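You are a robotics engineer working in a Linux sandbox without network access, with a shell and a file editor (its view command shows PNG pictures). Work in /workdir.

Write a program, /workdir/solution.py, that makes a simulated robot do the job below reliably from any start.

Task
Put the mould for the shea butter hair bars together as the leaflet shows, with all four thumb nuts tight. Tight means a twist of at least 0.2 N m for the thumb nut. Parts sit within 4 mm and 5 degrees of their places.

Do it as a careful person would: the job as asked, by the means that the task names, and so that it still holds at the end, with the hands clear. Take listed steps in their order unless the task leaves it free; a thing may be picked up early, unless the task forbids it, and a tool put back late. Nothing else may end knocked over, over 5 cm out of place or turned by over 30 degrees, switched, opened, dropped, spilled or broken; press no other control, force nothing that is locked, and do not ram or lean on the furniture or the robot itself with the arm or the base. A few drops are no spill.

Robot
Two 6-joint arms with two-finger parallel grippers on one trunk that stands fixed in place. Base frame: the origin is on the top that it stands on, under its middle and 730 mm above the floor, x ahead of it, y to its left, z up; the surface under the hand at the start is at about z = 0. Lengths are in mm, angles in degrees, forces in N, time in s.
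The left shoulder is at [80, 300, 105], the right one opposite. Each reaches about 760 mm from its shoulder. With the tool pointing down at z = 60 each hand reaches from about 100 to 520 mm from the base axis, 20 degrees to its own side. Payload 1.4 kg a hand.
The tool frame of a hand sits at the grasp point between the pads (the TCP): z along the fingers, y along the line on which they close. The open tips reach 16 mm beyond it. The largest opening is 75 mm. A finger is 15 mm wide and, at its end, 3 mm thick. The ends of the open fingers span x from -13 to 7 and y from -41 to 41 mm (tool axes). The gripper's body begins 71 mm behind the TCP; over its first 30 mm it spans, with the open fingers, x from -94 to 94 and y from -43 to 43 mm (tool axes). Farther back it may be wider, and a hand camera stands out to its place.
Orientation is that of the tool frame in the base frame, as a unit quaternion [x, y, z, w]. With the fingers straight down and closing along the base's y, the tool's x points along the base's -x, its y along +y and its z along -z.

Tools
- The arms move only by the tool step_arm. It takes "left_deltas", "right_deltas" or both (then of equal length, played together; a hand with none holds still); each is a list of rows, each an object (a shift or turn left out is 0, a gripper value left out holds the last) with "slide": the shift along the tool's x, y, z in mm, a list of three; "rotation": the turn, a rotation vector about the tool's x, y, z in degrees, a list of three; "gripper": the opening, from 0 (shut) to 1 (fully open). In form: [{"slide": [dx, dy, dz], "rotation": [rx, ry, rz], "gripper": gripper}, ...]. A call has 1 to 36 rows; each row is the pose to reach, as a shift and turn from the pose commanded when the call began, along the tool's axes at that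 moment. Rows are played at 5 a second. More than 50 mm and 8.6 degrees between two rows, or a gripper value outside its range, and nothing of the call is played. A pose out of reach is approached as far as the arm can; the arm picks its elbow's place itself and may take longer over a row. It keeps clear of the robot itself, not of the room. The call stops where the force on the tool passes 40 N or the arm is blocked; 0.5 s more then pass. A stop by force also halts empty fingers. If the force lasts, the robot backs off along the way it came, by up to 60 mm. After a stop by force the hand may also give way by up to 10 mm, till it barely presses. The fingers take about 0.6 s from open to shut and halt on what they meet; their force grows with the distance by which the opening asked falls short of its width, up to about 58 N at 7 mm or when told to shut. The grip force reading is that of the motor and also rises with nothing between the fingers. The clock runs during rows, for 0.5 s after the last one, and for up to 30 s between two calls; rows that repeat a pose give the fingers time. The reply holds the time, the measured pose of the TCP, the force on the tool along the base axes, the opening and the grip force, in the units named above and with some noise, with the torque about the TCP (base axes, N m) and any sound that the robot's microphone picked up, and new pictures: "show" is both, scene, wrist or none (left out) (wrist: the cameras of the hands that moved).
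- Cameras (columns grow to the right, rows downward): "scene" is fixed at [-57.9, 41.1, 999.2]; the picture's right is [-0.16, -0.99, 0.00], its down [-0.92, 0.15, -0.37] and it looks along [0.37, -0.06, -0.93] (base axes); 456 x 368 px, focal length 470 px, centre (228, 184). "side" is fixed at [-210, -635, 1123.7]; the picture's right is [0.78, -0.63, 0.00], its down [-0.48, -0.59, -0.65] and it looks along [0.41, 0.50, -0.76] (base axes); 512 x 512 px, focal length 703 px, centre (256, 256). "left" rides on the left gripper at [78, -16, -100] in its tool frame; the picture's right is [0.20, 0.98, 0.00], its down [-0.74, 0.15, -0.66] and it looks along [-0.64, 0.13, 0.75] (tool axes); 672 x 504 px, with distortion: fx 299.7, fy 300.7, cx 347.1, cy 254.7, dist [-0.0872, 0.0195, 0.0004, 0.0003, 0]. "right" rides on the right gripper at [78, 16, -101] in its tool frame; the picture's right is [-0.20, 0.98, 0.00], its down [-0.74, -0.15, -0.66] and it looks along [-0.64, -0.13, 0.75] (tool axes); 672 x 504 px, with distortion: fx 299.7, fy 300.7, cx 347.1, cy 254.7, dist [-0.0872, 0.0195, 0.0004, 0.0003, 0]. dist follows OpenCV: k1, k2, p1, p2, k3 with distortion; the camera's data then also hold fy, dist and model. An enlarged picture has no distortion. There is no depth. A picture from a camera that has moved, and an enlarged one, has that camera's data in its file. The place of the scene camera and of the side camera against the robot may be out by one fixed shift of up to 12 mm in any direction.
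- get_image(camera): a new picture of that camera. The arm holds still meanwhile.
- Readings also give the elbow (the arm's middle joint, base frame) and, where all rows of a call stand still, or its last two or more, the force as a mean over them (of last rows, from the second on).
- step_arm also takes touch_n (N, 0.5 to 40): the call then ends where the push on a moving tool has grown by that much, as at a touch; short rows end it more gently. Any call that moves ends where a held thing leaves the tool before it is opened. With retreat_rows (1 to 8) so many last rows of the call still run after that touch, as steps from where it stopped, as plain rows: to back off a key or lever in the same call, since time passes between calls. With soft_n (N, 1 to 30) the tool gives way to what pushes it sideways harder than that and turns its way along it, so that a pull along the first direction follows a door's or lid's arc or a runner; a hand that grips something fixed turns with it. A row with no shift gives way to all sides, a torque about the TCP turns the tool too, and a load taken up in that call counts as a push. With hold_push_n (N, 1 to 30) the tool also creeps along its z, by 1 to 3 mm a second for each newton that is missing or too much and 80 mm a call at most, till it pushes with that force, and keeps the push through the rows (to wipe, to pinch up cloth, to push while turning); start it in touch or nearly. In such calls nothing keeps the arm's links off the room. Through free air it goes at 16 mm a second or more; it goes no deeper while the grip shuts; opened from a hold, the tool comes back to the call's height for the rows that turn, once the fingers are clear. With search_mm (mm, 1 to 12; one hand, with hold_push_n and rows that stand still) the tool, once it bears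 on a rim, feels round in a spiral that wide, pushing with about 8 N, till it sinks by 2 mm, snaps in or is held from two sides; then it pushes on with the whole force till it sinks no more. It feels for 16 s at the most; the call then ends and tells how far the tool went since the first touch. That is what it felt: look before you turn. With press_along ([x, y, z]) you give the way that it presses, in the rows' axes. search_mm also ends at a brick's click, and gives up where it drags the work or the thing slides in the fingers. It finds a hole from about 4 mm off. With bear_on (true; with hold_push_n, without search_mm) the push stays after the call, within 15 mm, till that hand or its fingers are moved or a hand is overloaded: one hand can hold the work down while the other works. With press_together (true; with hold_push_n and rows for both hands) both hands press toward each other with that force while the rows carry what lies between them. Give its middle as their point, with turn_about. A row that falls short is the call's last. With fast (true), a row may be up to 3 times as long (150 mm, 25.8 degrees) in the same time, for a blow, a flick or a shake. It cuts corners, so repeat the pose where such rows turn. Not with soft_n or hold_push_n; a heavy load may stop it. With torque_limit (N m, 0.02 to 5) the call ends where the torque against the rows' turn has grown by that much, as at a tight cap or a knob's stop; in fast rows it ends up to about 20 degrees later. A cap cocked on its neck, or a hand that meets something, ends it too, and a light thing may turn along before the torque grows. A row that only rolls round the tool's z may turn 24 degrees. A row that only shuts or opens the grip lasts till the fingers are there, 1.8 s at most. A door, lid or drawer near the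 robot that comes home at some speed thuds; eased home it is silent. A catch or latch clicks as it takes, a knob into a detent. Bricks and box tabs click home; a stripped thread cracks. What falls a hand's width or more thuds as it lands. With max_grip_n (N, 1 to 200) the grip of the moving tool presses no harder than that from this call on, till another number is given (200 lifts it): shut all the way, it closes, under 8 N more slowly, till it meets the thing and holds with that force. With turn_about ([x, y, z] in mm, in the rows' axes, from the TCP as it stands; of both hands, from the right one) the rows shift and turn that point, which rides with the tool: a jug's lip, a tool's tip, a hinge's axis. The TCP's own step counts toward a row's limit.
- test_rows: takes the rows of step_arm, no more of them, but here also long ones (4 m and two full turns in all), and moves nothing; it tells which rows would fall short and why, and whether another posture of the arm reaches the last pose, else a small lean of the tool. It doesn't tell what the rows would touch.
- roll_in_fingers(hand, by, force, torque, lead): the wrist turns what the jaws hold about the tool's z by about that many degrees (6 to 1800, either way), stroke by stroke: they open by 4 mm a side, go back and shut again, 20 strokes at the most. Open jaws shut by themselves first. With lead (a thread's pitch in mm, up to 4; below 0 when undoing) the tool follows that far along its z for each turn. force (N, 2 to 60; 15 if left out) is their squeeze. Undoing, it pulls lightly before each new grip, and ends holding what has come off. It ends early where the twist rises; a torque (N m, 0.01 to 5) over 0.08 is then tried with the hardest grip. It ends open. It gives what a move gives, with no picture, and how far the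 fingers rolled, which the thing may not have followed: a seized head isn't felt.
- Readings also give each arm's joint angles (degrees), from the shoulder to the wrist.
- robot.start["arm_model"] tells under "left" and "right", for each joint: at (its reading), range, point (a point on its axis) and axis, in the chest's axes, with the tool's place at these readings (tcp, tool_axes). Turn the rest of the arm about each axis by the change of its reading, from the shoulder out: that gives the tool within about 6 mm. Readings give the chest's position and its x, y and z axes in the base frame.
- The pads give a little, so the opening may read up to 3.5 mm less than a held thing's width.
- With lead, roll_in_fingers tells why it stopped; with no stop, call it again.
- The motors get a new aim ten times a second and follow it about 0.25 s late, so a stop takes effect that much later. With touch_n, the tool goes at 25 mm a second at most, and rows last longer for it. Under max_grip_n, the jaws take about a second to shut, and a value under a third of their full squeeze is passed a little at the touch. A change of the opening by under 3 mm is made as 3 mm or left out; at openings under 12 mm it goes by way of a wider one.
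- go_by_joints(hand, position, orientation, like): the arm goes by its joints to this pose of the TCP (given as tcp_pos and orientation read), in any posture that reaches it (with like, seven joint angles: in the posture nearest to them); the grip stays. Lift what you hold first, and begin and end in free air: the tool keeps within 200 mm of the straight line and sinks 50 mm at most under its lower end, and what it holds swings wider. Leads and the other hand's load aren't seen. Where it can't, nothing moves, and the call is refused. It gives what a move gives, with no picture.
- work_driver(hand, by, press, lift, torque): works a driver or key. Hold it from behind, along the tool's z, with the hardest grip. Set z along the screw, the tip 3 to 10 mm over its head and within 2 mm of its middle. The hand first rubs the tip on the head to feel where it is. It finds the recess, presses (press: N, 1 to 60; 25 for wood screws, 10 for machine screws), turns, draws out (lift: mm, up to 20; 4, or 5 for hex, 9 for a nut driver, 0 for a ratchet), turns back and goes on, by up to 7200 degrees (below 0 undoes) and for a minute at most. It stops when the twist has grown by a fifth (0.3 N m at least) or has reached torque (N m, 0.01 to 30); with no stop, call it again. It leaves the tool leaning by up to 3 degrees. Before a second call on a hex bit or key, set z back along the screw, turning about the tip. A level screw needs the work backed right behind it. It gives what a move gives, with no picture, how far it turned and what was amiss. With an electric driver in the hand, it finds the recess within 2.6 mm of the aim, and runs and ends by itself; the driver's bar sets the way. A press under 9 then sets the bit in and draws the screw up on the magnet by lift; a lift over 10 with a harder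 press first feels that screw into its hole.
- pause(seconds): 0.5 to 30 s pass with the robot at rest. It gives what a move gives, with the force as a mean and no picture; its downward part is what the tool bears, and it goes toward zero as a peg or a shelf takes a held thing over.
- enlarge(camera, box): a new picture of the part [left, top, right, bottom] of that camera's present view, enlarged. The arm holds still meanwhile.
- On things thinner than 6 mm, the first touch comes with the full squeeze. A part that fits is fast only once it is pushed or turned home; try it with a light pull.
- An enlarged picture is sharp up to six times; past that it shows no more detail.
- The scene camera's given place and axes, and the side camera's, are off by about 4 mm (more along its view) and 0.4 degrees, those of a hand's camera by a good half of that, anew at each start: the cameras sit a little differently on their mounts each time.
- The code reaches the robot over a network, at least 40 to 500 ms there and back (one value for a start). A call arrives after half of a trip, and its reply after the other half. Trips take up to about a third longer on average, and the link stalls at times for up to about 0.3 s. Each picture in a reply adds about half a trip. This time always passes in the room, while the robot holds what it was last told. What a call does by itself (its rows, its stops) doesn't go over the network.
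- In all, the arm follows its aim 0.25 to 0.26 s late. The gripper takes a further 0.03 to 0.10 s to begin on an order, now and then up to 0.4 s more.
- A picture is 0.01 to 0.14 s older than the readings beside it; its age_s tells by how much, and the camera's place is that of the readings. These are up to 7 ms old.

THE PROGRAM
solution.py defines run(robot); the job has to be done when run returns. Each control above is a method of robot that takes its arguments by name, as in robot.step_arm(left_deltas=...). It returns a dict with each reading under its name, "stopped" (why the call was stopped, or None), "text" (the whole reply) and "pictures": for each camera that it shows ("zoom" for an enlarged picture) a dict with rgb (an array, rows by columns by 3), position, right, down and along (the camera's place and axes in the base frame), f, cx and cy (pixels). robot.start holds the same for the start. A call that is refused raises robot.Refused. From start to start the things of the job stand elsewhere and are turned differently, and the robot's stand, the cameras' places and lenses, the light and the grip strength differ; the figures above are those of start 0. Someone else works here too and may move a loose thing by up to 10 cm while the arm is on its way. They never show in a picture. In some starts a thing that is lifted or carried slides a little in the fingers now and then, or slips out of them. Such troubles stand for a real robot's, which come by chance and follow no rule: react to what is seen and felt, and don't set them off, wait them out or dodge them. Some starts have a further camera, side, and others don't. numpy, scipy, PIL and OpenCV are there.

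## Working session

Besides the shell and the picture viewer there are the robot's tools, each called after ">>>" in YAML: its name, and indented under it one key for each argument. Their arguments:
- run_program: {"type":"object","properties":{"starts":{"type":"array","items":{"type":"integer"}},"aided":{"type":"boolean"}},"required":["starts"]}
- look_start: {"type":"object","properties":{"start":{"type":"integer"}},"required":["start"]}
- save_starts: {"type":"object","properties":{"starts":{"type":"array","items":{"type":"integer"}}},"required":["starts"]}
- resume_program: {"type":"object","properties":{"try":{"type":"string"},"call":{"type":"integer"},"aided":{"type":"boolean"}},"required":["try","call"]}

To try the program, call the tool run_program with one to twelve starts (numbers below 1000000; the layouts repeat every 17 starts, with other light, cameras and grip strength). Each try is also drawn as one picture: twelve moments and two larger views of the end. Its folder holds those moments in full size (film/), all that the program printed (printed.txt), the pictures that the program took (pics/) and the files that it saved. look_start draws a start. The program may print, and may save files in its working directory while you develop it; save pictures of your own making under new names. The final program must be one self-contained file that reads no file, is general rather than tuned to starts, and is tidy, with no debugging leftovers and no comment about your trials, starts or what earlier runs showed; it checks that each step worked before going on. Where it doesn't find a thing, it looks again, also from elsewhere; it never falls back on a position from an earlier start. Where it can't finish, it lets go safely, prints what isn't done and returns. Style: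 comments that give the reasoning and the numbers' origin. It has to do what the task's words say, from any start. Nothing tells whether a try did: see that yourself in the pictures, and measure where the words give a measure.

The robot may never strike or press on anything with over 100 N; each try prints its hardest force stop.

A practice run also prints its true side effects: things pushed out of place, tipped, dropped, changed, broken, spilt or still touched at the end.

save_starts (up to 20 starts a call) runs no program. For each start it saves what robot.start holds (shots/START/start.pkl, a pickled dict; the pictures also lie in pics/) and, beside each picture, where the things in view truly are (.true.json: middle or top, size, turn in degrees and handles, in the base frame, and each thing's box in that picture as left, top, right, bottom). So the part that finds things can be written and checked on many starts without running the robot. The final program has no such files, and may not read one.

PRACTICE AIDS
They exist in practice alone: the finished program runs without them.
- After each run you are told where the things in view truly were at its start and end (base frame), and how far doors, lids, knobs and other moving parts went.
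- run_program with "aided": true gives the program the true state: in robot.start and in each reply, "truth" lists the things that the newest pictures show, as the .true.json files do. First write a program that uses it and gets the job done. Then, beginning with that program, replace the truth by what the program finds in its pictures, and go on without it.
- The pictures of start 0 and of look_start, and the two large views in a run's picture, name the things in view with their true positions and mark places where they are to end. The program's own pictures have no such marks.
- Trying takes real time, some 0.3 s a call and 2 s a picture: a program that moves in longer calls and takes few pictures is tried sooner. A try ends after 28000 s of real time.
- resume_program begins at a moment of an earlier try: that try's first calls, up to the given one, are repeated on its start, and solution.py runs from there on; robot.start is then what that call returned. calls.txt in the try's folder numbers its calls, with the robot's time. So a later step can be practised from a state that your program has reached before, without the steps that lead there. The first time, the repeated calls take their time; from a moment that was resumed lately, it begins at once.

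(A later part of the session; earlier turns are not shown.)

```bash
cd /workdir; ls runs runs/003*; cat runs/003*/printed.txt | cut -c1-220
```

```text
runs:
002_start0
003_start0

runs/003_start0:
calls.txt
film
film.png
log.pkl
pics
printed.txt
solution.py
/workdir/runs/003_start0 ['.link', 'solution.py', 'printed.txt', 'pics'] 2
start t 0.0 [399.5 291.4 115.8] [-1.26 -0.11  0.34] F [-0.8, 0.4, 0.0] M [-0.01, 0.02, 0.03] q [0.7, 24.8, 0.0, 76.3, 78.7, 88.7, 1.0] None 0.0
mv [ 0.  0. 80.] [0. 0. 0.] t 1.7 [399.7 291.3 155.1] [-1.37 -1.26  0.34] F [-5.2, -0.8, -3.9] M [-0.01, -0.08, 0.02] q [0.7, 25.0, 0.0, 66.9, 86.8, 88.6, 1.0] None 1.2
time_s: 1.7
left_tcp_pos: [399.7, 291.3, 155.1]
left_orientation: [-0.003, 1.0, -0.012, 0.011]
left_contact_force: [-5.2, -0.8, -3.9]
left_moment: [-0.01, -0.08, 0.02]
left_width: 75.1
left_finger_force: 0.2
left_joint angles: [0.7, 25.0, 0.0, 66.9, 86.8, 88.6, 1.0]
left_elbow: [190.9, 298.1, 343.9]
left hand out of reach, approached as far as the arm can: row 3 (row 3: joint 4 at its end (1 is at the shoulder); short by 21.0 mm and 0.0 degrees)
right_tcp_pos: [400.7, -292.6, 122.5]
right_orientation: [0.003, 1.0, 0.01, -0.003]
right_contact_force: [-0.4, 0.4, -0.4]
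right_moment: [0.01, 0.0, 0.02]
right_width: 75.1
right_finger_force: 0.0
right_joint angles: [0.6, 25.6, 0.0, 73.7, 80.9, 88.9, 0.9]
right_elbow: [194.0, -299.0, 343.2]
left joints allow a turn about the tool's z of: [120.0, -120.0]
chest position: [0.0, 0.0, 105.0]
chest axes: [[1.0, 0.0, 0.0], [0.0, 1.0, 0.0], [0.0, 0.0, 1.0]]
mv [-100. -230.    0.] [0. 0. 0.] t 4.1 [295.6  64.6 161.6] [-2.18  0.34 -1.26] F [-4.8, 4.2, -3.5] M [-0.02, 0.06, -0.06] q [39.4, 20.9, 0.0, 71.5, 86.5, 88.2, 38.1] None 2.1
pause t 5.9 [295.4  63.6 161.2] [-2.06  0.34 -0.34] F [-4.8, 4.0, -2.5] M [-0.05, 0.09, -0.07] q [39.4, 21.0, 0.0, 71.5, 86.5, 88.2, 39.1] None 1.9
time_s: 5.9
left_tcp_pos: [295.4, 63.6, 161.2]
left_orientation: [0.003, 1.0, -0.018, -0.003]
left_contact_force: [-4.8, 4.0, -2.5]
left_mean force: [-4.43, 4.03, -2.81]
left_moment: [-0.05, 0.09, -0.07]
left_width: 75.1
left_finger_force: 0.1
left_joint angles: [39.4, 21.0, 0.0, 71.5, 86.5, 88.2, 39.1]
left_elbow: [148.0, 227.0, 351.9]
right_tcp_pos: [400.7, -292.6, 122.5]
right_orientation: [0.003, 1.0, 0.01, -0.003]
right_contact_force: [-0.5, -0.6, -0.7]
right_mean force: [0.21, 0.04, -0.12]
right_moment: [0.02, -0.02, 0.0]
right_width: 75.1
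right_finger_force: 0.0
right_joint angles: [0.6, 25.6, 0.0, 73.7, 80.9, 88.9, 0.9]
right_elbow: [194.0, -299.0, 343.2]
chest position: [0.0, 0.0, 105.0]
chest axes: [[1.0, 0.0, 0.0], [0.0, 1.0, 0.0], [0.0, 0.0, 1.0]]
left hand would fall short: row 2 (row 2: joint 4 at its end (1 is at the shoulder); short by 877.0 mm and 0.0 degrees; no clear posture reaches the last pose from here) dict_keys(['stopped', 'text', 'left hand would fal
mv [1. 0. 0.] [0. 0. 0.] t 7.2 [296.   63.  161.1] [-2.06  0.34 -0.34] F [-5.5, 4.5, -5.0] M [-0.06, 0.07, -0.05] q [39.5, 21.1, 0.0, 71.2, 86.5, 88.2, 39.1] None 0.8
mv [1. 0. 0.] [0. 0. 0.] t 8.2 [296.8  62.9 161.3] [-2.06  0.34 -0.34] F [-6.0, 5.6, -3.8] M [-0.09, 0.05, 0.0] q [39.4, 21.2, 0.0, 71.1, 86.5, 88.2, 39.1] None 0.8
mv [1. 0. 0.] [0. 0. 0.] t 9.2 [297.8  62.3 161.2] [-2.18  0.23 -0.23] F [-6.0, 4.4, -4.3] M [-0.1, 0.02, -0.04] q [39.3, 21.4, 0.0, 70.8, 86.6, 88.2, 39.1] None 0.8
mv [1. 0. 0.] [0. 0. 0.] t 10.2 [300.1  60.5 162.1] [-2.41 -0.11 -0.34] F [-6.8, 4.8, -3.6] M [-0.11, 0.06, -0.03] q [39.3, 21.8, 0.0, 70.0, 86.6, 88.2, 39.1] None 0.9
mv [1. 0. 0.] [0. 0. 0.] t 11.3 [300.5  60.7 162.2] [-2.41 -0.11 -0.23] F [-5.8, 4.0, -3.5] M [-0.09, 0.03, -0.01] q [39.3, 21.9, 0.0, 69.9, 86.6, 88.2, 39.1] None 0.9
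mv [1. 0. 0.] [0. 0. 0.] t 12.3 [301.6  60.4 162.1] [-2.41 -0.11 -0.23] F [-6.0, 4.2, -4.2] M [-0.13, 0.03, 0.01] q [39.2, 22.1, 0.0, 69.7, 86.6, 88.2, 39.1] None 1.5
mv [1. 0. 0.] [0. 0. 0.] t 13.3 [301.7  60.3 162. ] [-2.41 -0.11 -0.23] F [-6.1, 4.6, -3.6] M [-0.08, 0.03, -0.06] q [39.2, 22.1, 0.0, 69.6, 86.6, 88.2, 39.1] None 0.9
mv [1. 0. 0.] [0. 0. 0.] t 14.3 [302.7  59.7 161.7] [-2.52 -0.23 -0.11] F [-5.8, 4.7, -4.3] M [-0.14, 0.02, -0.03] q [39.2, 22.4, 0.0, 69.3, 86.6, 88.2, 39.1] None 1.1
mv [1. 0. 0.] [0. 0. 0.] t 15.3 [303.6  59.1 161.7] [-2.52 -0.23 -0.11] F [-6.4, 4.2, -4.0] M [-0.11, 0.02, 0.02] q [39.2, 22.6, 0.0, 69.0, 86.7, 88.2, 39.1] None 1.0
mv [1. 0. 0.] [0. 0. 0.] t 16.3 [304.1  58.9 161.7] [-2.52 -0.34 -0.11] F [-7.8, 4.2, -3.7] M [-0.11, 0.0, 0.02] q [39.2, 22.7, 0.0, 68.9, 86.7, 88.2, 39.1] None 1.1
mv [-1. -0. -0.] [0. 0. 0.] t 17.3 [304.6  58.7 162.2] [-2.64 -0.46 -0.11] F [-6.9, 3.5, -3.8] M [-0.12, 0.0, -0.01] q [39.1, 22.7, 0.0, 68.7, 86.7, 88.2, 39.1] None 1.5
mv [-1. -0. -0.] [0. 0. 0.] t 18.3 [304.7  58.6 162.3] [-2.64 -0.46 -0.11] F [-4.5, 3.1, -3.1] M [-0.09, 0.03, -0.03] q [39.1, 22.7, 0.0, 68.7, 86.7, 88.2, 39.1] None 1.1
mv [-1. -0. -0.] [0. 0. 0.] t 19.3 [304.6  58.4 162.3] [-2.64 -0.46 -0.11] F [-3.8, 2.6, -1.8] M [-0.11, 0.04, -0.01] q [39.2, 22.7, 0.0, 68.7, 86.6, 88.2, 39.1] None 1.1
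mv [-1. -0. -0.] [0. 0. 0.] t 20.3 [304.4  58.2 162.3] [-2.64 -0.46 -0.23] F [-2.5, 1.6, -0.4] M [-0.09, 0.02, -0.05] q [39.2, 22.6, 0.0, 68.7, 86.6, 88.2, 39.1] None 0.9
mv [-1. -0. -0.] [0. 0. 0.] t 21.3 [304.   57.9 162.4] [-2.64 -0.46 -0.23] F [-0.5, 2.2, -0.3] M [-0.13, 0.02, -0.08] q [39.3, 22.6, 0.0, 68.7, 86.6, 88.2, 39.1] None 1.1
mv [-1. -0. -0.] [0. 0. 0.] t 22.3 [304.   57.9 162.4] [-2.64 -0.46 -0.23] F [-1.0, 1.6, 1.1] M [-0.09, 0.02, -0.07] q [39.3, 22.6, 0.0, 68.7, 86.6, 88.2, 39.1] None 1.3
mv [-1. -0. -0.] [0. 0. 0.] t 23.3 [303.8  57.7 162.4] [-2.64 -0.46 -0.34] F [1.4, -0.9, 0.8] M [-0.07, 0.04, -0.03] q [39.4, 22.6, 0.0, 68.8, 86.6, 88.2, 39.1] None 0.8
mv [-1. -0. -0.] [0. 0. 0.] t 24.3 [303.4  57.3 162.3] [-2.64 -0.34 -0.34] F [2.4, -1.7, 2.2] M [-0.07, 0.02, -0.05] q [39.4, 22.6, 0.0, 68.8, 86.6, 88.2, 39.1] None 0.8
mv [-1. -0. -0.] [0. 0. 0.] t 25.3 [302.6  58.  161.3] [-2.52 -0.23 -0.34] F [3.4, -1.8, 2.5] M [-0.09, 0.05, -0.08] q [39.4, 22.6, 0.0, 69.1, 86.6, 88.2, 39.1] None 0.8
mv [-1. -0. -0.] [0. 0. 0.] t 26.3 [302.1  58.2 160.4] [-2.29 -0.11 -0.23] F [4.0, -2.0, 3.0] M [-0.1, 0.05, -0.07] q [39.5, 22.6, 0.0, 69.3, 86.6, 88.2, 39.3] None 0.9
mv [-1. -0. -0.] [0. 0. 0.] t 27.3 [301.9  58.  160.4] [-2.29 -0.11 -0.11] F [3.6, -2.3, 2.9] M [-0.09, 0.02, -0.05] q [39.5, 22.5, 0.0, 69.4, 86.6, 88.2, 39.4] None 1.2
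mv [-1. -0. -0.] [0. 0. 0.] t 28.4 [300.8  58.8 158.9] [-2.06  0.23 -0.11] F [4.9, -2.3, 2.0] M [-0.07, 0.09, -0.05] q [39.5, 22.5, 0.0, 69.8, 86.5, 88.2, 39.4] None 0.8
mv [-1. -0. -0.] [0. 0. 0.] t 29.4 [300.7  58.8 158.8] [-2.06  0.23 -0.11] F [4.3, -2.4, 1.9] M [-0.07, 0.04, -0.06] q [39.5, 22.5, 0.0, 69.8, 86.6, 88.3, 39.4] None 0.9
mv [-1. -0. -0.] [0. 0. 0.] t 30.4 [299.   59.8 156.8] [-1.72  0.69  0.  ] F [4.8, -3.6, 3.9] M [-0.06, 0.11, -0.04] q [39.6, 22.5, 0.0, 70.4, 86.5, 88.3, 39.6] None 0.9
mv [1. 0. 0.] [0. 0. 0.] t 31.4 [298.9  59.8 156.8] [-1.72  0.69  0.  ] F [2.9, -0.7, 1.0] M [-0.07, 0.06, -0.08] q [39.6, 22.5, 0.0, 70.4, 86.6, 88.3, 39.6] None 0.9
mv [1. 0. 0.] [0. 0. 0.] t 32.4 [298.9  59.7 156.8] [-1.72  0.69  0.  ] F [2.9, -1.4, 1.0] M [-0.05, 0.08, -0.05] q [39.6, 22.5, 0.0, 70.4, 86.6, 88.3, 39.6] None 1.4
mv [1. 0. 0.] [0. 0. 0.] t 33.4 [298.9  59.8 156.8] [-1.72  0.69  0.  ] F [0.5, -0.1, -0.6] M [-0.06, 0.08, -0.06] q [39.6, 22.5, 0.0, 70.4, 86.6, 88.3, 39.6] None 0.9
mv [1. 0. 0.] [0. 0. 0.] t 34.4 [299.1  59.9 156.8] [-1.72  0.69  0.  ] F [0.1, -0.1, -0.5] M [-0.06, 0.05, 0.0] q [39.5, 22.5, 0.0, 70.4, 86.6, 88.3, 39.6] None 1.0
mv [0. 1. 0.] [0. 0. 0.] t 35.4 [299.   59.9 156.9] [-1.72  0.69  0.  ] F [-0.1, -1.2, -1.0] M [-0.08, 0.01, -0.02] q [39.6, 22.5, 0.0, 70.4, 86.6, 88.3, 39.6] None 1.0
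mv [0. 1. 0.] [0. 0. 0.] t 36.4 [299.2  60.1 156.9] [-1.72  0.69  0.  ] F [1.4, -1.3, -0.2] M [-0.06, 0.02, -0.03] q [39.5, 22.5, 0.0, 70.4, 86.6, 88.3, 39.6] None 1.1
mv [0. 1. 0.] [0. 0. 0.] t 37.4 [299.5  60.5 156.9] [-1.72  0.57  0.11] F [1.6, -1.1, 0.3] M [-0.08, 0.04, -0.01] q [39.4, 22.5, 0.0, 70.4, 86.6, 88.3, 39.5] None 1.5
mv [0. 1. 0.] [0. 0. 0.] t 38.4 [299.5  60.6 156.9] [-1.72  0.57  0.11] F [3.5, -2.5, 1.3] M [-0.1, 0.05, 0.0] q [39.4, 22.5, 0.0, 70.4, 86.6, 88.3, 39.5] None 1.0
mv [0. 1. 0.] [0. 0. 0.] t 39.4 [300.2  61.2 156.9] [-1.72  0.57  0.23] F [2.4, -2.3, 1.1] M [-0.07, 0.06, 0.02] q [39.3, 22.4, 0.0, 70.4, 86.6, 88.3, 39.5] None 1.0
mv [0. 1. 0.] [0. 0. 0.] t 40.4 [300.2  61.3 156.9] [-1.72  0.57  0.23] F [4.1, -4.3, 3.1] M [-0.09, 0.03, 0.0] q [39.3, 22.4, 0.0, 70.4, 86.5, 88.3, 39.5] None 1.0
mv [0. 1. 0.] [0. 0. 0.] t 41.4 [300.2  61.4 156.9] [-1.72  0.57  0.23] F [4.3, -4.0, 3.0] M [-0.05, 0.08, 0.07] q [39.2, 22.4, 0.0, 70.5, 86.5, 88.3, 39.5] None 1.0
mv [0. 1. 0.] [0. 0. 0.] t 42.4 [299.4  62.2 156. ] [-1.49  0.8   0.34] F [4.7, -5.6, 3.2] M [-0.03, 0.06, 0.02] q [39.2, 22.4, 0.0, 70.8, 86.5, 88.3, 39.5] None 1.4
mv [0. 1. 0.] [0. 0. 0.] t 43.4 [299.   63.3 154.8] [-1.26  1.03  0.46] F [5.7, -5.3, 2.5] M [-0.1, 0.09, 0.04] q [39.1, 22.4, 0.0, 71.1, 86.5, 88.3, 39.5] None 0.9
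mv [0. 1. 0.] [0. 0. 0.] t 44.4 [298.8  63.8 154.4] [-1.26  1.15  0.46] F [5.2, -5.4, 3.5] M [-0.05, 0.1, 0.08] q [39.1, 22.3, 0.0, 71.3, 86.5, 88.3, 39.5] None 0.9
mv [-0. -1. -0.] [0. 0. 0.] t 45.5 [298.9  64.  154.4] [-1.26  1.15  0.46] F [4.6, -5.1, 3.3] M [-0.05, 0.12, 0.04] q [39.0, 22.3, 0.0, 71.3, 86.5, 88.3, 39.5] None 0.9
mv [-0. -1. -0.] [0. 0. 0.] t 46.5 [298.9  64.  154.4] [-1.26  1.15  0.46] F [3.6, -3.1, 2.1] M [-0.09, 0.05, 0.05] q [39.0, 22.3, 0.0, 71.3, 86.5, 88.3, 39.5] None 0.9
mv [-0. -1. -0.] [0. 0. 0.] t 47.5 [298.9  64.1 154.4] [-1.26  1.15  0.46] F [5.1, -3.5, 2.1] M [-0.04, 0.08, 0.05] q [39.0, 22.3, 0.0, 71.3, 86.5, 88.3, 39.5] None 1.3
mv [-0. -1. -0.] [0. 0. 0.] t 48.5 [298.8  64.1 154.4] [-1.26  1.15  0.46] F [3.0, -3.4, 0.9] M [-0.04, 0.04, 0.04] q [39.0, 22.3, 0.0, 71.3, 86.5, 88.3, 39.5] None 0.9
mv [-0. -1. -0.] [0. 0. 0.] t 49.5 [298.5  63.8 154.5] [-1.26  1.15  0.46] F [2.8, -2.0, 1.5] M [-0.04, 0.08, 0.02] q [39.1, 22.3, 0.0, 71.3, 86.5, 88.3, 39.5] None 0.9
mv [-0. -1. -0.] [0. 0. 0.] t 50.5 [298.3  63.5 154.5] [-1.15  1.15  0.34] F [1.3, -1.3, -0.4] M [-0.03, 0.06, 0.05] q [39.1, 22.3, 0.0, 71.3, 86.5, 88.3, 39.5] None 0.8
mv [-0. -1. -0.] [0. 0. 0.] t 51.5 [298.   63.3 154.6] [-1.15  1.15  0.34] F [0.9, -0.2, -0.7] M [-0.02, 0.08, -0.02] q [39.3, 22.3, 0.0, 71.2, 86.6, 88.3, 39.5] None 0.8
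mv [-0. -1. -0.] [0. 0. 0.] t 52.5 [297.8  63.  154.7] [-1.15  1.15  0.23] F [-2.2, 1.4, -2.9] M [-0.1, 0.06, -0.02] q [39.3, 22.3, 0.0, 71.2, 86.6, 88.3, 39.5] None 1.4
mv [-0. -1. -0.] [0. 0. 0.] t 53.5 [297.8  63.  154.7] [-1.15  1.15  0.23] F [-1.3, 1.5, -1.5] M [-0.07, 0.03, 0.0] q [39.3, 22.3, 0.0, 71.2, 86.6, 88.3, 39.5] None 0.9
mv [-0. -1. -0.] [0. 0. 0.] t 54.5 [297.8  62.8 154.9] [-1.15  1.15  0.23] F [-1.9, 2.0, -2.9] M [-0.14, 0.03, -0.03] q [39.3, 22.3, 0.0, 71.1, 86.6, 88.3, 39.6] None 1.0
mv [-0. -1. -0.] [0. 0. 0.] t 55.5 [297.9  62.5 155. ] [-1.37  1.15  0.23] F [-3.2, 3.0, -3.9] M [-0.06, 0.07, -0.03] q [39.4, 22.3, 0.0, 71.1, 86.6, 88.3, 39.6] None 1.0
mv [-0. -1. -0.] [0. 0. 0.] t 56.5 [298.1  60.9 156.4] [-1.49  0.8   0.  ] F [-3.3, 3.3, -3.7] M [-0.06, 0.04, -0.09] q [39.5, 22.4, 0.0, 70.7, 86.6, 88.3, 39.6] None 0.9
mv [-0. -1. -0.] [0. 0. 0.] t 57.5 [299.   60.4 157.5] [-1.6   0.57  0.  ] F [-3.4, 4.0, -2.9] M [-0.09, 0.04, -0.02] q [39.5, 22.4, 0.0, 70.4, 86.6, 88.4, 39.6] None 1.5
mv [-0. -1. -0.] [0. 0. 0.] t 58.8 [298.8  59.9 157.6] [-1.72  0.57  0.  ] F [-3.3, 3.5, -3.5] M [-0.07, 0.04, -0.06] q [39.6, 22.4, 0.0, 70.4, 86.6, 88.4, 39.6] None 1.2
mv [0. 1. 0.] [0. 0. 0.] t 59.8 [298.7  59.7 157.9] [-1.72  0.46  0.  ] F [-2.8, 3.7, -3.5] M [-0.09, 0.04, -0.05] q [39.6, 22.4, 0.0, 70.2, 86.6, 88.4, 39.6] None 1.0
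mv [0. 1. 0.] [0. 0. 0.] t 60.8 [298.8  59.7 158. ] [-1.72  0.46  0.  ] F [-1.3, 2.5, -3.0] M [-0.07, 0.02, -0.06] q [39.6, 22.4, 0.0, 70.2, 86.6, 88.4, 39.6] None 1.2
mv [0. 1. 0.] [0. 0. 0.] t 61.8 [298.8  59.7 158. ] [-1.83  0.46  0.  ] F [-0.1, 1.0, -2.1] M [-0.06, 0.03, -0.07] q [39.6, 22.4, 0.0, 70.2, 86.6, 88.4, 39.6] None 0.9
mv [0. 1. 0.] [0. 0. 0.] t 62.8 [298.9  59.8 158.1] [-1.83  0.46  0.  ] F [-1.0, -0.7, -0.9] M [-0.05, 0.02, -0.03] q [39.6, 22.3, 0.0, 70.3, 86.6, 88.4, 39.6] None 1.5
mv [0. 0. 1.] [0. 0. 0.] t 63.8 [298.9  59.9 158.1] [-1.83  0.46  0.  ] F [-1.6, 1.2, -1.9] M [-0.06, 0.02, -0.04] q [39.6, 22.4, 0.0, 70.2, 86.6, 88.4, 39.6] None 1.0
mv [0. 0. 1.] [0. 0. 0.] t 64.8 [298.9  59.9 158.2] [-1.83  0.46  0.  ] F [-0.3, 1.4, -2.2] M [-0.07, 0.03, -0.03] q [39.6, 22.3, 0.0, 70.2, 86.6, 88.4, 39.6] None 1.0
mv [0. 0. 1.] [0. 0. 0.] t 65.8 [298.9  60.  158.3] [-1.72  0.46  0.  ] F [-1.8, 2.9, -2.8] M [-0.1, 0.01, -0.01] q [39.6, 22.4, 0.0, 70.2, 86.7, 88.4, 39.6] None 1.0
mv [0. 0. 1.] [0. 0. 0.] t 66.8 [299.7  59.6 159.4] [-1.95  0.23  0.  ] F [-3.1, 2.6, -4.2] M [-0.1, 0.0, -0.03] q [39.6, 22.4, 0.0, 69.9, 86.7, 88.4, 39.6] None 1.0
mv [0. 0. 1.] [0. 0. 0.] t 67.9 [299.9  59.1 160.6] [-1.95  0.11  0.  ] F [-3.7, 2.9, -3.5] M [-0.12, 0.03, -0.02] q [39.6, 22.4, 0.0, 69.6, 86.8, 88.4, 39.6] None 1.5
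mv [0. 0. 1.] [0. 0. 0.] t 68.9 [299.6  59.  160.7] [-1.95  0.11  0.  ] F [-2.9, 3.1, -3.9] M [-0.11, -0.02, -0.01] q [39.6, 22.4, 0.0, 69.6, 86.9, 88.4, 39.6] None 0.9
mv [0. 0. 1.] [0. 0. 0.] t 69.9 [299.6  59.8 160.9] [-1.95  0.23  0.  ] F [-2.9, 3.1, -3.9] M [-0.14, -0.04, 0.0] q [39.6, 22.4, 0.0, 69.5, 87.1, 88.4, 39.6] None 1.0
mv [0. 0. 1.] [0. 0. 0.] t 70.9 [299.5  59.8 161. ] [-1.95  0.23  0.  ] F [-3.2, 2.8, -4.4] M [-0.15, 0.01, -0.02] q [39.6, 22.4, 0.0, 69.5, 87.1, 88.4, 39.6] None 1.1
mv [0. 0. 1.] [0. 0. 0.] t 71.9 [299.6  59.4 161.1] [-1.95  0.11  0.  ] F [1.1, 0.3, -1.3] M [-0.06, 0.02, -0.05] q [39.6, 22.3, 0.0, 69.6, 87.0, 88.4, 39.6] None 1.1
mv [0. 0. 1.] [0. 0. 0.] t 72.9 [299.7  59.4 161.2] [-1.95  0.11  0.  ] F [-0.3, -0.2, -1.4] M [-0.09, -0.01, -0.03] q [39.6, 22.3, 0.0, 69.5, 87.0, 88.4, 39.6] None 1.5
mv [-0. -0. -1.] [0. 0. 0.] t 73.9 [299.7  59.3 161.2] [-1.95  0.11  0.  ] F [-0.4, -1.0, -1.4] M [-0.08, 0.03, -0.1] q [39.6, 22.3, 0.0, 69.5, 87.0, 88.4, 39.6] None 1.0
mv [-0. -0. -1.] [0. 0. 0.] t 74.9 [299.7  59.2 161.2] [-1.95  0.11  0.  ] F [2.0, -1.2, 0.2] M [-0.07, 0.06, -0.06] q [39.6, 22.3, 0.0, 69.5, 86.9, 88.4, 39.6] None 0.9
mv [-0. -0. -1.] [0. 0. 0.] t 75.9 [299.7  59.2 161.2] [-1.95  0.11  0.  ] F [1.9, -2.8, 1.9] M [-0.06, 0.01, -0.07] q [39.6, 22.3, 0.0, 69.6, 86.9, 88.4, 39.7] None 0.9
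mv [-0. -0. -1.] [0. 0. 0.] t 76.9 [299.7  59.1 161.2] [-1.95  0.11  0.  ] F [3.8, -3.2, 1.6] M [-0.01, 0.06, -0.05] q [39.7, 22.3, 0.0, 69.6, 86.9, 88.4, 39.7] None 1.0
mv [-0. -0. -1.] [0. 0. 0.] t 77.9 [299.5  59.6 160.7] [-1.95  0.11  0.  ] F [4.1, -3.8, 3.5] M [-0.05, 0.09, -0.04] q [39.6, 22.3, 0.0, 69.7, 86.9, 88.4, 39.7] None 1.4
mv [-0. -0. -1.] [0. 0. 0.] t 79.0 [298.8  59.7 160.2] [-1.83  0.34  0.  ] F [3.8, -4.2, 3.7] M [-0.03, 0.1, -0.04] q [39.6, 22.3, 0.0, 69.9, 86.9, 88.4, 39.7] None 0.9
mv [-0. -0. -1.] [0. 0. 0.] t 80.0 [298.3  60.4 158.8] [-1.6   0.46  0.  ] F [4.4, -2.7, 3.3] M [0.0, 0.11, -0.04] q [39.6, 22.2, 0.0, 70.3, 86.9, 88.4, 39.7] None 0.9
mv [-0. -0. -1.] [0. 0. 0.] t 81.0 [298.3  61.3 158. ] [-1.49  0.57  0.11] F [3.9, -3.7, 4.4] M [-0.02, 0.14, -0.02] q [39.5, 22.2, 0.0, 70.5, 86.7, 88.4, 39.7] None 0.9
mv [-0. -0. -1.] [0. 0. 0.] t 82.0 [297.5  61.2 155.9] [-1.38  0.69  0.  ] F [4.3, -3.5, 4.0] M [-0.01, 0.14, -0.03] q [39.6, 22.2, 0.0, 71.0, 86.5, 88.4, 39.7] None 0.9
mv [-0. -0. -1.] [0. 0. 0.] t 83.0 [297.7  61.1 155.9] [-1.38  0.69  0.11] F [3.5, -3.5, 3.1] M [-0.04, 0.13, -0.02] q [39.6, 22.2, 0.0, 71.0, 86.4, 88.4, 39.7] None 1.3
mv [-0. -0. -1.] [0. 0. 0.] t 84.0 [297.9  60.8 155.2] [-1.49  0.69  0.11] F [4.2, -3.3, 3.6] M [-0.01, 0.14, -0.06] q [39.6, 22.2, 0.0, 71.2, 86.2, 88.4, 39.7] None 0.9
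mv [-0. -0. -1.] [0. 0. 0.] t 85.0 [298.2  60.5 153.8] [-1.49  0.69  0.11] F [4.5, -2.9, 2.3] M [-0.01, 0.14, -0.04] q [39.6, 22.2, 0.0, 71.5, 85.9, 88.4, 39.7] None 1.0
mv [-0. -0. -1.] [0. 0. 0.] t 86.0 [298.4  60.3 153.7] [-1.49  0.57  0.11] F [4.4, -3.3, 2.8] M [-0.02, 0.11, -0.06] q [39.6, 22.2, 0.0, 71.5, 85.8, 88.4, 39.7] None 1.0
mv [-0. -0. -1.] [0. 0. 0.] t 87.0 [298.5  60.3 152.9] [-1.49  0.57  0.11] F [4.3, -3.3, 3.0] M [0.0, 0.14, -0.05] q [39.6, 22.2, 0.0, 71.8, 85.5, 88.5, 39.7] None 0.9
mv [0. 0. 1.] [0. 0. 0.] t 88.0 [297.9  60.6 151.5] [-1.38  0.69  0.  ] F [2.9, -2.8, 3.5] M [-0.01, 0.1, -0.02] q [39.6, 22.2, 0.0, 72.1, 85.4, 88.5, 39.7] None 1.5
mv [0. 0. 1.] [0. 0. 0.] t 89.0 [298.   60.7 151.5] [-1.38  0.69  0.11] F [2.7, -1.6, 1.3] M [-0.04, 0.06, -0.02] q [39.6, 22.2, 0.0, 72.1, 85.4, 88.5, 39.7] None 0.9
mv [0. 0. 1.] [0. 0. 0.] t 90.0 [298.   60.7 151.6] [-1.38  0.69  0.11] F [1.6, -0.8, 0.2] M [-0.01, 0.09, -0.03] q [39.6, 22.2, 0.0, 72.1, 85.4, 88.5, 39.7] None 1.1
mv [0. 0. 1.] [0. 0. 0.] t 91.0 [298.   60.8 151.6] [-1.38  0.69  0.11] F [-0.1, 0.9, -0.9] M [-0.04, 0.05, -0.07] q [39.6, 22.2, 0.0, 72.1, 85.5, 88.5, 39.7] None 0.9
mv [0. 0. 0.] [0.  0.  0.5] t 92.0 [298.1  60.8 151.7] [-1.38  0.69  0.11] F [0.9, -0.8, -0.3] M [-0.03, 0.08, -0.04] q [39.6, 22.2, 0.0, 72.1, 85.5, 88.5, 39.7] None 1.0
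mv [0. 0. 0.] [0.  0.  0.5] t 93.0 [298.2  60.7 151.8] [-1.38  0.69  0.57] F [2.3, -0.9, 0.5] M [-0.03, 0.02, -0.04] q [39.6, 22.1, 0.0, 72.1, 85.4, 88.5, 40.0] None 1.3
mv [0. 0. 0.] [0.  0.  0.5] t 94.0 [298.4  60.6 151.8] [-1.37  0.69  0.69] F [0.9, -0.1, 0.1] M [-0.03, 0.02, -0.01] q [39.5, 22.1, 0.0, 72.0, 85.5, 88.5, 40.3] None 1.0
mv [0. 0. 0.] [0.  0.  0.5] t 95.1 [298.5  60.1 152.1] [-1.37  0.69  1.49] F [2.6, -1.7, 0.7] M [-0.03, 0.05, -0.06] q [39.5, 22.1, 0.0, 72.1, 85.4, 88.5, 41.0] None 0.8
mv [0. 0. 0.] [ 0.   0.  -0.5] t 96.1 [298.6  60.2 152.1] [-1.37  0.69  1.6 ] F [2.6, -0.9, 0.9] M [-0.08, 0.02, -0.04] q [39.5, 22.1, 0.0, 72.1, 85.4, 88.5, 41.1] None 1.1
mv [0. 0. 0.] [ 0.   0.  -0.5] t 97.1 [298.2  59.9 152.2] [-1.37  0.69  1.49] F [0.9, -1.3, -0.2] M [-0.07, 0.04, 0.02] q [39.6, 22.1, 0.0, 72.1, 85.4, 88.5, 41.0] None 1.1
mv [0. 0. 0.] [ 0.   0.  -0.5] t 98.1 [298.3  59.9 152.2] [-1.37  0.69  1.37] F [0.5, -1.2, 0.5] M [-0.04, 0.03, 0.04] q [39.6, 22.1, 0.0, 72.1, 85.4, 88.5, 41.0] None 1.5
mv [0. 0. 0.] [ 0.   0.  -0.5] t 99.1 [298.2  60.  152.3] [-1.37  0.69  1.26] F [1.2, -1.6, -0.7] M [-0.03, 0.05, 0.07] q [39.6, 22.1, 0.0, 72.0, 85.4, 88.5, 40.8] None 1.1
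mv [0. 0. 0.] [ 0.   0.  -0.5] t 100.1 [298.1  60.1 152.3] [-1.37  0.69  0.92] F [1.5, -0.8, 0.3] M [-0.05, 0.05, 0.05] q [39.6, 22.1, 0.0, 72.0, 85.4, 88.5, 40.5] None 1.0
mv [0. 0. 0.] [ 0.   0.  -0.5] t 101.1 [298.   60.6 152.4] [-1.49  0.57  0.11] F [1.0, -0.1, -0.5] M [-0.05, 0.06, 0.05] q [39.6, 22.1, 0.0, 72.0, 85.4, 88.5, 39.8] None 1.1
mv [0. 0. 0.] [ 0.   0.  -0.5] t 102.1 [298.   60.5 152.2] [-1.49  0.57 -0.11] F [0.5, -0.1, 0.2] M [-0.03, 0.11, 0.06] q [39.7, 22.1, 0.0, 72.0, 85.4, 88.5, 39.5] None 1.0
mv [0. 0. 0.] [ 0.   0.  -0.5] t 103.1 [297.9  60.8 152.3] [-1.49  0.57 -0.69] F [0.5, 0.5, -0.7] M [-0.06, 0.04, 0.01] q [39.7, 22.1, 0.0, 72.0, 85.5, 88.5, 39.0] None 1.3
mv [0. 0. 0.] [0.  0.  0.5] t 104.1 [298.   60.8 152.3] [-1.49  0.57 -0.69] F [1.2, -0.8, -0.2] M [-0.01, 0.09, 0.03] q [39.7, 22.1, 0.0, 72.0, 85.4, 88.5, 39.0] None 1.6
mv [0. 0. 0.] [0.  0.  0.5] t 105.1 [297.9  61.1 152.4] [-1.49  0.57 -0.57] F [-1.1, 0.2, -2.2] M [-0.01, 0.03, 0.0] q [39.6, 22.1, 0.0, 72.0, 85.5, 88.4, 39.0] None 0.9
mv [0. 0. 0.] [0.  0.  0.5] t 106.1 [298.   61.  152.4] [-1.49  0.57 -0.57] F [3.2, -1.5, 1.1] M [-0.01, 0.04, -0.03] q [39.6, 22.0, 0.0, 72.0, 85.4, 88.5, 39.1] None 0.9
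mv [0. 0. 0.] [0.  0.  0.5] t 107.1 [298.4  61.5 152.5] [-1.49  0.57 -0.34] F [-0.8, 0.9, -1.1] M [-0.05, 0.0, -0.05] q [39.5, 22.1, 0.0, 72.0, 85.5, 88.5, 39.1] None 1.1
mv [0. 0. 0.] [0.5 0.  0. ] t 108.1 [298.   61.3 152.6] [-1.38  0.57 -0.46] F [-2.0, 2.2, -3.6] M [-0.09, 0.01, -0.08] q [39.6, 22.1, 0.0, 71.9, 85.5, 88.5, 39.1] None 1.0
mv [0. 0. 0.] [0.5 0.  0. ] t 109.2 [298.3  60.8 153.3] [-1.38  0.46 -0.23] F [-3.3, 3.8, -4.4] M [-0.14, 0.01, -0.05] q [39.7, 22.1, 0.0, 71.7, 85.6, 88.7, 39.6] None 1.0
mv [0. 0. 0.] [0.5 0.  0. ] t 110.2 [300.1  60.7 154.2] [-1.26 -0.23  0.  ] F [-4.0, 3.6, -3.3] M [-0.14, -0.01, -0.05] q [39.7, 22.1, 0.0, 71.4, 85.7, 89.2, 39.7] None 1.4
mv [0. 0. 0.] [0.5 0.  0. ] t 111.3 [300.2  61.4 157. ] [-1.03 -0.46  0.23] F [-2.9, 3.8, -3.4] M [-0.13, -0.01, -0.03] q [39.8, 22.2, 0.0, 70.6, 86.3, 89.5, 40.0] None 1.1
mv [0. 0. 0.] [-0.5  0.   0. ] t 112.4 [300.  61. 157.] [-1.03 -0.34  0.11] F [-3.4, 3.3, -2.7] M [-0.1, -0.03, -0.01] q [39.9, 22.2, 0.0, 70.6, 86.3, 89.5, 40.0] None 1.0
mv [0. 0. 0.] [-0.5  0.   0. ] t 113.4 [300.1  60.5 157.3] [-1.15 -0.46  0.11] F [-1.9, 0.8, -0.7] M [-0.03, 0.01, 0.01] q [39.8, 22.1, 0.0, 70.6, 86.2, 89.5, 40.0] None 1.1
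mv [0. 0. 0.] [-0.5  0.   0. ] t 114.4 [300.5  60.8 157.3] [-1.26 -0.46  0.23] F [0.1, -0.8, 0.9] M [-0.04, -0.02, 0.02] q [39.7, 22.1, 0.0, 70.6, 86.2, 89.4, 40.0] None 1.2
mv [0. 0. 0.] [-0.5  0.   0. ] t 115.5 [298.9  62.3 154.7] [-0.8   0.11  0.34] F [2.8, -2.2, 2.4] M [0.05, 0.04, 0.01] q [39.7, 22.1, 0.0, 71.4, 86.1, 89.3, 40.0] None 1.2
mv [0. 0. 0.] [-0.5  0.   0. ] t 116.5 [299.2  62.6 154.7] [-0.8   0.11  0.34] F [3.1, -2.7, 1.7] M [0.1, 0.08, 0.06] q [39.6, 22.0, 0.0, 71.4, 86.1, 89.3, 40.0] None 1.6
mv [0. 0. 0.] [-0.5  0.   0. ] t 117.5 [299.4  62.7 153.9] [-0.92  0.11  0.34] F [4.2, -4.3, 3.5] M [0.11, 0.06, 0.03] q [39.6, 22.0, 0.0, 71.7, 85.8, 89.2, 40.0] None 1.0
mv [0. 0. 0.] [-0.5  0.   0. ] t 118.5 [300.   62.4 152.6] [-1.03  0.    0.46] F [4.7, -6.0, 3.3] M [0.12, 0.05, 0.05] q [39.5, 22.0, 0.0, 72.0, 85.4, 89.2, 39.9] None 1.1
mv [0. 0. 0.] [-0.5  0.   0. ] t 119.5 [299.8  62.8 150.2] [-1.26  0.46  0.57] F [6.1, -5.6, 3.7] M [0.13, -0.03, 0.04] q [39.3, 21.8, 0.0, 72.7, 84.9, 88.8, 39.9] None 1.0
mv [0. 0. 0.] [0.5 0.  0. ] t 120.5 [300.   62.4 149.9] [-1.38  0.34  0.57] F [3.1, -2.6, 1.9] M [0.08, 0.05, 0.06] q [39.3, 21.8, 0.0, 72.8, 84.7, 88.7, 39.9] None 1.1
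mv [0. 0. 0.] [0.5 0.  0. ] t 121.5 [299.8  62.3 149.9] [-1.26  0.34  0.46] F [1.3, -0.9, 0.3] M [0.05, 0.0, 0.05] q [39.4, 21.8, 0.0, 72.8, 84.7, 88.8, 39.9] None 0.9
mv [0. 0. 0.] [0.5 0.  0. ] t 122.5 [299.8  62.3 150. ] [-1.26  0.34  0.57] F [-0.6, -0.6, -0.9] M [0.0, -0.02, 0.0] q [39.4, 21.9, 0.0, 72.8, 84.8, 88.8, 40.0] None 1.2
mv [0. 0. 0.] [0.5 0.  0. ] t 123.5 [299.3  61.7 150.2] [-1.15  0.34  0.46] F [-1.8, 0.7, -3.1] M [-0.05, 0.01, -0.01] q [39.5, 21.9, 0.0, 72.7, 84.8, 88.9, 40.0] None 1.4
mv [0. 0. 0.] [0. 0. 0.] t 124.5 [299.3  61.6 150.3] [-1.15  0.23  0.34] F [-1.0, 1.9, -2.5] M [-0.05, 0.0, 0.01] q [39.5, 21.9, 0.0, 72.7, 84.8, 88.9, 40.0] None 2.3
time_s: 124.5
left_tcp_pos: [299.3, 61.6, 150.3]
left_orientation: [-0.003, 1.0, -0.01, -0.002]
left_contact_force: [-1.0, 1.9, -2.5]
left_mean force: [-1.12, 1.31, -2.1]
left_moment: [-0.05, 0.0, 0.01]
left_width: 75.1
left_finger_force: 0.2
left_joint angles: [39.5, 21.9, 0.0, 72.7, 84.8, 88.9, 40.0]
left_elbow: [151.1, 225.0, 350.1]
right_tcp_pos: [400.7, -292.8, 122.5]
right_orientation: [0.004, 1.0, 0.009, -0.003]
right_contact_force: [0.2, -0.6, -0.7]
right_mean force: [0.29, -0.11, -0.31]
right_moment: [-0.02, 0.03, -0.02]
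right_width: 75.1
right_finger_force: 0.0
right_joint angles: [0.6, 25.6, 0.0, 73.7, 80.9, 88.9, 0.9]
right_elbow: [194.0, -299.0, 343.2]
left joints allow a turn about the tool's z of: [160.0, -80.0]
chest position: [0.0, 0.0, 105.0]
chest axes: [[1.0, 0.0, 0.0], [0.0, 1.0, 0.0], [0.0, 0.0, 1.0]]
```

```bash
cd /workdir; mkdir -p src; cat > src/a_geom.py <<'E'
import math
import numpy as np
import cv2
from scipy.spatial.transform import Rotation

# ----------------------------------------------------------------------------------------------
# Poses are 4 x 4 matrices; lengths are in mm and angles in degrees unless a name says radians.
# ----------------------------------------------------------------------------------------------
UP = np.array([0.0, 0.0, 1.0])


def unit(v):
    v = np.asarray(v, float)
    return v / np.linalg.norm(v)


def wrap(angle, period=360.0):
    return (angle + period / 2) % period - period / 2


def rodrigues(rotvec_rad):
    return cv2.Rodrigues(np.asarray(rotvec_rad, float).reshape(3, 1))[0]


def pose(position=(0, 0, 0), turn=(0, 0, 0)):
    """The pose with this position and this rotation vector."""
    T = np.eye(4)
    T[:3, :3] = rodrigues(np.radians(turn))
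    T[:3, 3] = position
    return T


def flat_pose(x, y, z, yaw):
    return pose((x, y, z), (0, 0, yaw))


def inverse(T):
    out = np.eye(4)
    out[:3, :3] = T[:3, :3].T
    out[:3, 3] = -T[:3, :3].T @ T[:3, 3]
    return out


def apply(T, points):
    return np.asarray(points, float) @ T[:3, :3].T + T[:3, 3]


def turn_of(T):
    """The rotation vector of a pose or of a rotation matrix."""
    return Rotation.from_matrix(T[:3, :3]).as_rotvec(degrees=True)


def yaw_of(T):
    return math.degrees(math.atan2(T[1, 0], T[0, 0]))


def tilt_of(T):
    return math.degrees(math.acos(min(1.0, max(-1.0, T[2, 2]))))


def shifted(T, by):
    out = T.copy()
    out[:3, 3] += by
    return out


def blend(A, B, share):
    """The pose that lies this share of the way from A to B."""
    out = A @ pose(turn=share * turn_of(inverse(A) @ B))
    out[:3, 3] = (1 - share) * A[:3, 3] + share * B[:3, 3]
    return out


def gap(A, B):
    """Distance and angle between two poses."""
    return np.linalg.norm(A[:3, 3] - B[:3, 3]), np.linalg.norm(turn_of(inverse(A) @ B))


def cross(a, b):
    """np.cross without its overhead."""
    return np.stack([a[..., 1] * b[..., 2] - a[..., 2] * b[..., 1],
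                     a[..., 2] * b[..., 0] - a[..., 0] * b[..., 2],
                     a[..., 0] * b[..., 1] - a[..., 1] * b[..., 0]], -1)


def skew(v):
    return np.array([[0, -v[2], v[1]], [v[2], 0, -v[0]], [-v[1], v[0], 0]])


class Kinematics:
    """One arm as robot.start["arm_model"] describes it. Its third reading is no real joint."""
    REAL = [0, 1, 3, 4, 5, 6]

    def __init__(self, model, chest):
        self.zero = np.array(model["at"])[self.REAL]
        self.low, self.high = np.array(model["range"])[self.REAL].T
        self.points = np.array(model["point"])[self.REAL] + chest
        self.axes = np.array([unit(model["axis"][i]) for i in self.REAL])
        self.skews = [skew(a) for a in self.axes]
        self.squares = [k @ k for k in self.skews]
        self.tool = np.eye(4)
        self.tool[:3, :3] = Rotation.from_matrix(np.array(model["tool_axes"]).T).as_matrix()
        self.tool[:3, 3] = np.array(model["tcp"]) + chest
        self.base = self.points[0, :2]

    def links(self, q):
        """How each link has moved from where the model has it, from the shoulder out."""
        T, out = np.eye(4), []
        for i, a in enumerate(np.radians(q - self.zero)):
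            step = np.eye(4)
            step[:3, :3] += math.sin(a) * self.skews[i] + (1 - math.cos(a)) * self.squares[i]
            step[:3, 3] = self.points[i] - step[:3, :3] @ self.points[i]
            T = T @ step
            out.append(T)
        return np.array(out)

    def forward(self, q):
        return self.links(q)[-1] @ self.tool

    def jacobian(self, q):
        """The tool's pose, its shift and turn (base axes) per degree of each joint, and the joints' places."""
        links = self.links(q)
        T = links[-1] @ self.tool
        axes = np.einsum("nij,nj->ni", links[:, :3, :3], self.axes)
        points = np.einsum("nij,nj->ni", links[:, :3, :3], self.points) + links[:, :3, 3]
        return T, np.vstack([math.radians(1) * cross(axes, T[:3, 3] - points).T, axes.T]), points

    def solve(self, target, q, rounds=25):
        """The joints near q that give this tool pose, whatever their ranges; None if there are none."""
        q = np.array(q, float)
        for _ in range(rounds):
            T, J, _ = self.jacobian(q)
            miss = np.r_[target[:3, 3] - T[:3, 3], turn_of(target[:3, :3] @ T[:3, :3].T)]
            if np.abs(miss).max() < 2e-3:
                return q
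            step = np.linalg.solve(J.T @ J + 1e-4 * np.eye(6), J.T @ miss)
            q += step * min(1.0, 25 / np.abs(step).max())
        return None
E
cat > an1.py <<'E'
import pickle,sys
exec(open('src/a_geom.py').read())
np.set_printoptions(precision=2,suppress=True,linewidth=200)
s=pickle.load(open('shots/0/start.pkl','rb'))
K=Kinematics(s['arm_model']['left'],np.array([0,0,105.]))
L=pickle.load(open('runs/003_start0/log.pkl','rb'))
def P(r,h='left'):
    T=np.eye(4);T[:3,:3]=Rotation.from_quat(r[h+'_orientation']).as_matrix();T[:3,3]=r[h+'_tcp_pos'];return T
C=pose((299.5,61,154),(0,180,0))
import matplotlib
E
python3 -c "import matplotlib" ; cat > an1.py <<'E'
import pickle,sys
exec(open('src/a_geom.py').read())
np.set_printoptions(precision=2,suppress=True,linewidth=200)
s=pickle.load(open('shots/0/start.pkl','rb'))
K=Kinematics(s['arm_model']['left'],np.array([0,0,105.]))
L=pickle.load(open('runs/003_start0/log.pkl','rb'))
def P(r,h='left'):
    T=np.eye(4);T[:3,:3]=Rotation.from_quat(r[h+'_orientation']).as_matrix();T[:3,3]=r[h+'_tcp_pos'];return T
C=pose((300,60,160),(0,180,0))
E=[];TAU=[];res=[]
for n,kw,r in L[4:]:
    d=kw['left_deltas'][-1]; C=C@pose(d['slide'],d['rotation'])
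    q0=np.array(r['left_joint angles'])[K.REAL]
    q=K.solve(P(r),q0); qc=K.solve(C,q0)
    res.append(np.r_[q-q0, K.forward(q0)[:3,3]-P(r)[:3,3]])
    T,J,_=K.jacobian(q)
    tau=J[:3].T@np.array(r['left_contact_force'])/1000/math.radians(1)+J[3:].T@np.array(r['left_moment'])
    E.append(qc-q);TAU.append(tau)
E=np.array(E);TAU=np.array(TAU);res=np.array(res)
print('fk resid',res.mean(0),res.std(0))
print('min',E.min(0),'max',E.max(0))
print('5/95',np.percentile(E,5,axis=0),np.percentile(E,95,axis=0))
for j in range(6):
    p=np.polyfit(E[:60,j],TAU[:60,j],1); print(j,'Nm/deg',p,'kp',p[0]*57.3,'resid',np.std(TAU[:60,j]-np.polyval(p,E[:60,j])), 'tau range',TAU[:,j].min(),TAU[:,j].max())
img=np.full((900,1200,3),255,np.uint8)
for j in range(6):
    pts=np.c_[np.arange(len(E))*10,75+j*150-E[:,j]*30].astype(np.int32)
    cv2.line(img,(0,75+j*150),(1200,75+j*150),(200,200,200)); cv2.polylines(img,[pts],False,(0,0,0))
cv2.imwrite('v/a.png',img)
E
python3 an1.py
```

```text
fk resid [-0.   -0.01  0.02 -0.02  0.01 -0.01 -0.03 -0.04  0.05] [0.04 0.06 0.08 0.08 0.05 0.05 0.21 0.2  0.22]
min [-0.06 -0.47 -4.88  1.24 -0.36 -0.8 ] max [ 1.11  2.96 -0.79  4.32  2.11  1.32]
5/95 [ 0.16  0.02 -4.39  1.47  0.64 -0.47] [ 0.97  2.66 -0.99  3.58  1.81  1.02]
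0 Nm/deg [-0.46  0.27] kp -26.144691976197738 resid 0.270009772020783 tau range -0.5780397548762408 0.8353587361206287
1 Nm/deg [ 0.43 -0.34] kp 24.836713618742415 resid 0.40469836389227654 tau range -1.0096672070719594 1.1813769762317385
2 Nm/deg [-1.58 -3.31] kp -90.72771470725262 resid 0.34007410703797175 tau range -2.395715599834823 2.455008055878983
3 Nm/deg [ 2.21 -4.12] kp 126.48721384163625 resid 0.6633934642900207 tau range -1.805845521992559 1.9237944330527479
4 Nm/deg [-0.21  0.3 ] kp -12.098214353203153 resid 0.14438463272238983 tau range -0.3997136067493604 0.21112366280782444
5 Nm/deg [-0.25  0.09] kp -14.102160461482233 resid 0.12408325223257936 tau range -0.2664065738880307 0.3240420344547724Traceback (most recent call last):
  File "<string>", line 1, in <module>
    import matplotlib
ModuleNotFoundError: No module named 'matplotlib'
```

```bash
cd /workdir; cat > exp1.py <<'E'
import pickle, time
np.set_printoptions(precision=2,suppress=True,linewidth=200)
LOG=[]
def P(r,h='left'):
    T=np.eye(4);T[:3,:3]=Rotation.from_quat(r[h+'_orientation']).as_matrix();T[:3,3]=r[h+'_tcp_pos'];return T
def run(robot):
    K=Kinematics(robot.start['arm_model']['left'],np.array([0,0,105.]))
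    S={}
    def rec(tag,r,**k):
        q=K.solve(P(r),np.array(r['left_joint angles'])[K.REAL])
        LOG.append(dict(tag=tag,r={k:v for k,v in r.items() if k!='pictures'},q=q,qc=S['qc'].copy(),**k))
        return q
    def play(tag,qs,**kw):
        rows=[]
        for q in qs:
            D=inverse(S['C'])@K.forward(q)
            rows.append({'slide':D[:3,3].tolist(),'rotation':turn_of(D).tolist()})
        r=robot.step_arm(left_deltas=rows,**kw)
        S['C']=K.forward(qs[-1]);S['qc']=np.array(qs[-1])
        if r['stopped'] or 'short' in r['text']: print(tag,r['stopped'],'short' in r['text'])
        return rec(tag,r)
    def goto(T):
        r=robot.go_by_joints(hand='left',position=T[:3,3].tolist(),orientation=Rotation.from_matrix(T[:3,:3]).as_quat().tolist())
        S['C']=T;S['qc']=K.solve(T,np.array(r['left_joint angles'])[K.REAL])
        q=rec('goto',r); print('goto',r['time_s'],S['qc']-q,r['left_tcp_pos'])
    goto(pose((300,60,120),(0,180,0)))
    q0=S['qc'].copy()
    for s in list(np.arange(0.3,2.2,0.3))+list(np.arange(1.8,-2.2,-0.3))+list(np.arange(-1.8,0.1,0.3)):
        play('cycle',[q0+s*np.array([1,1,-1,1,1,1])])
    rng=np.random.default_rng(0)
    for name,amps in [('alt10',np.linspace(2.0,0.6,10)*(-1)**np.arange(10)),('alt20',np.linspace(1.6,0.5,20)*(-1)**np.arange(20)),('per4',np.repeat(np.linspace(1.5,0.5,8)*(-1)**np.arange(8),2))]:
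        err=[]
        for i in range(6):
            qt=q0+rng.uniform(-.5,.5,6)
            d=np.array([0.6,0.8,-1.0,1.0,1.0,0.5])
            q=play(name,[qt+a*d for a in amps]+[qt])
            err.append(q-qt)
        err=np.array(err); print(name,'mean',err.mean(0),'std',err.std(0))
    pickle.dump(LOG,open('log.pkl','wb'))
E
cat src/a_geom.py exp1.py > solution.py
```

```text
(no output)
```

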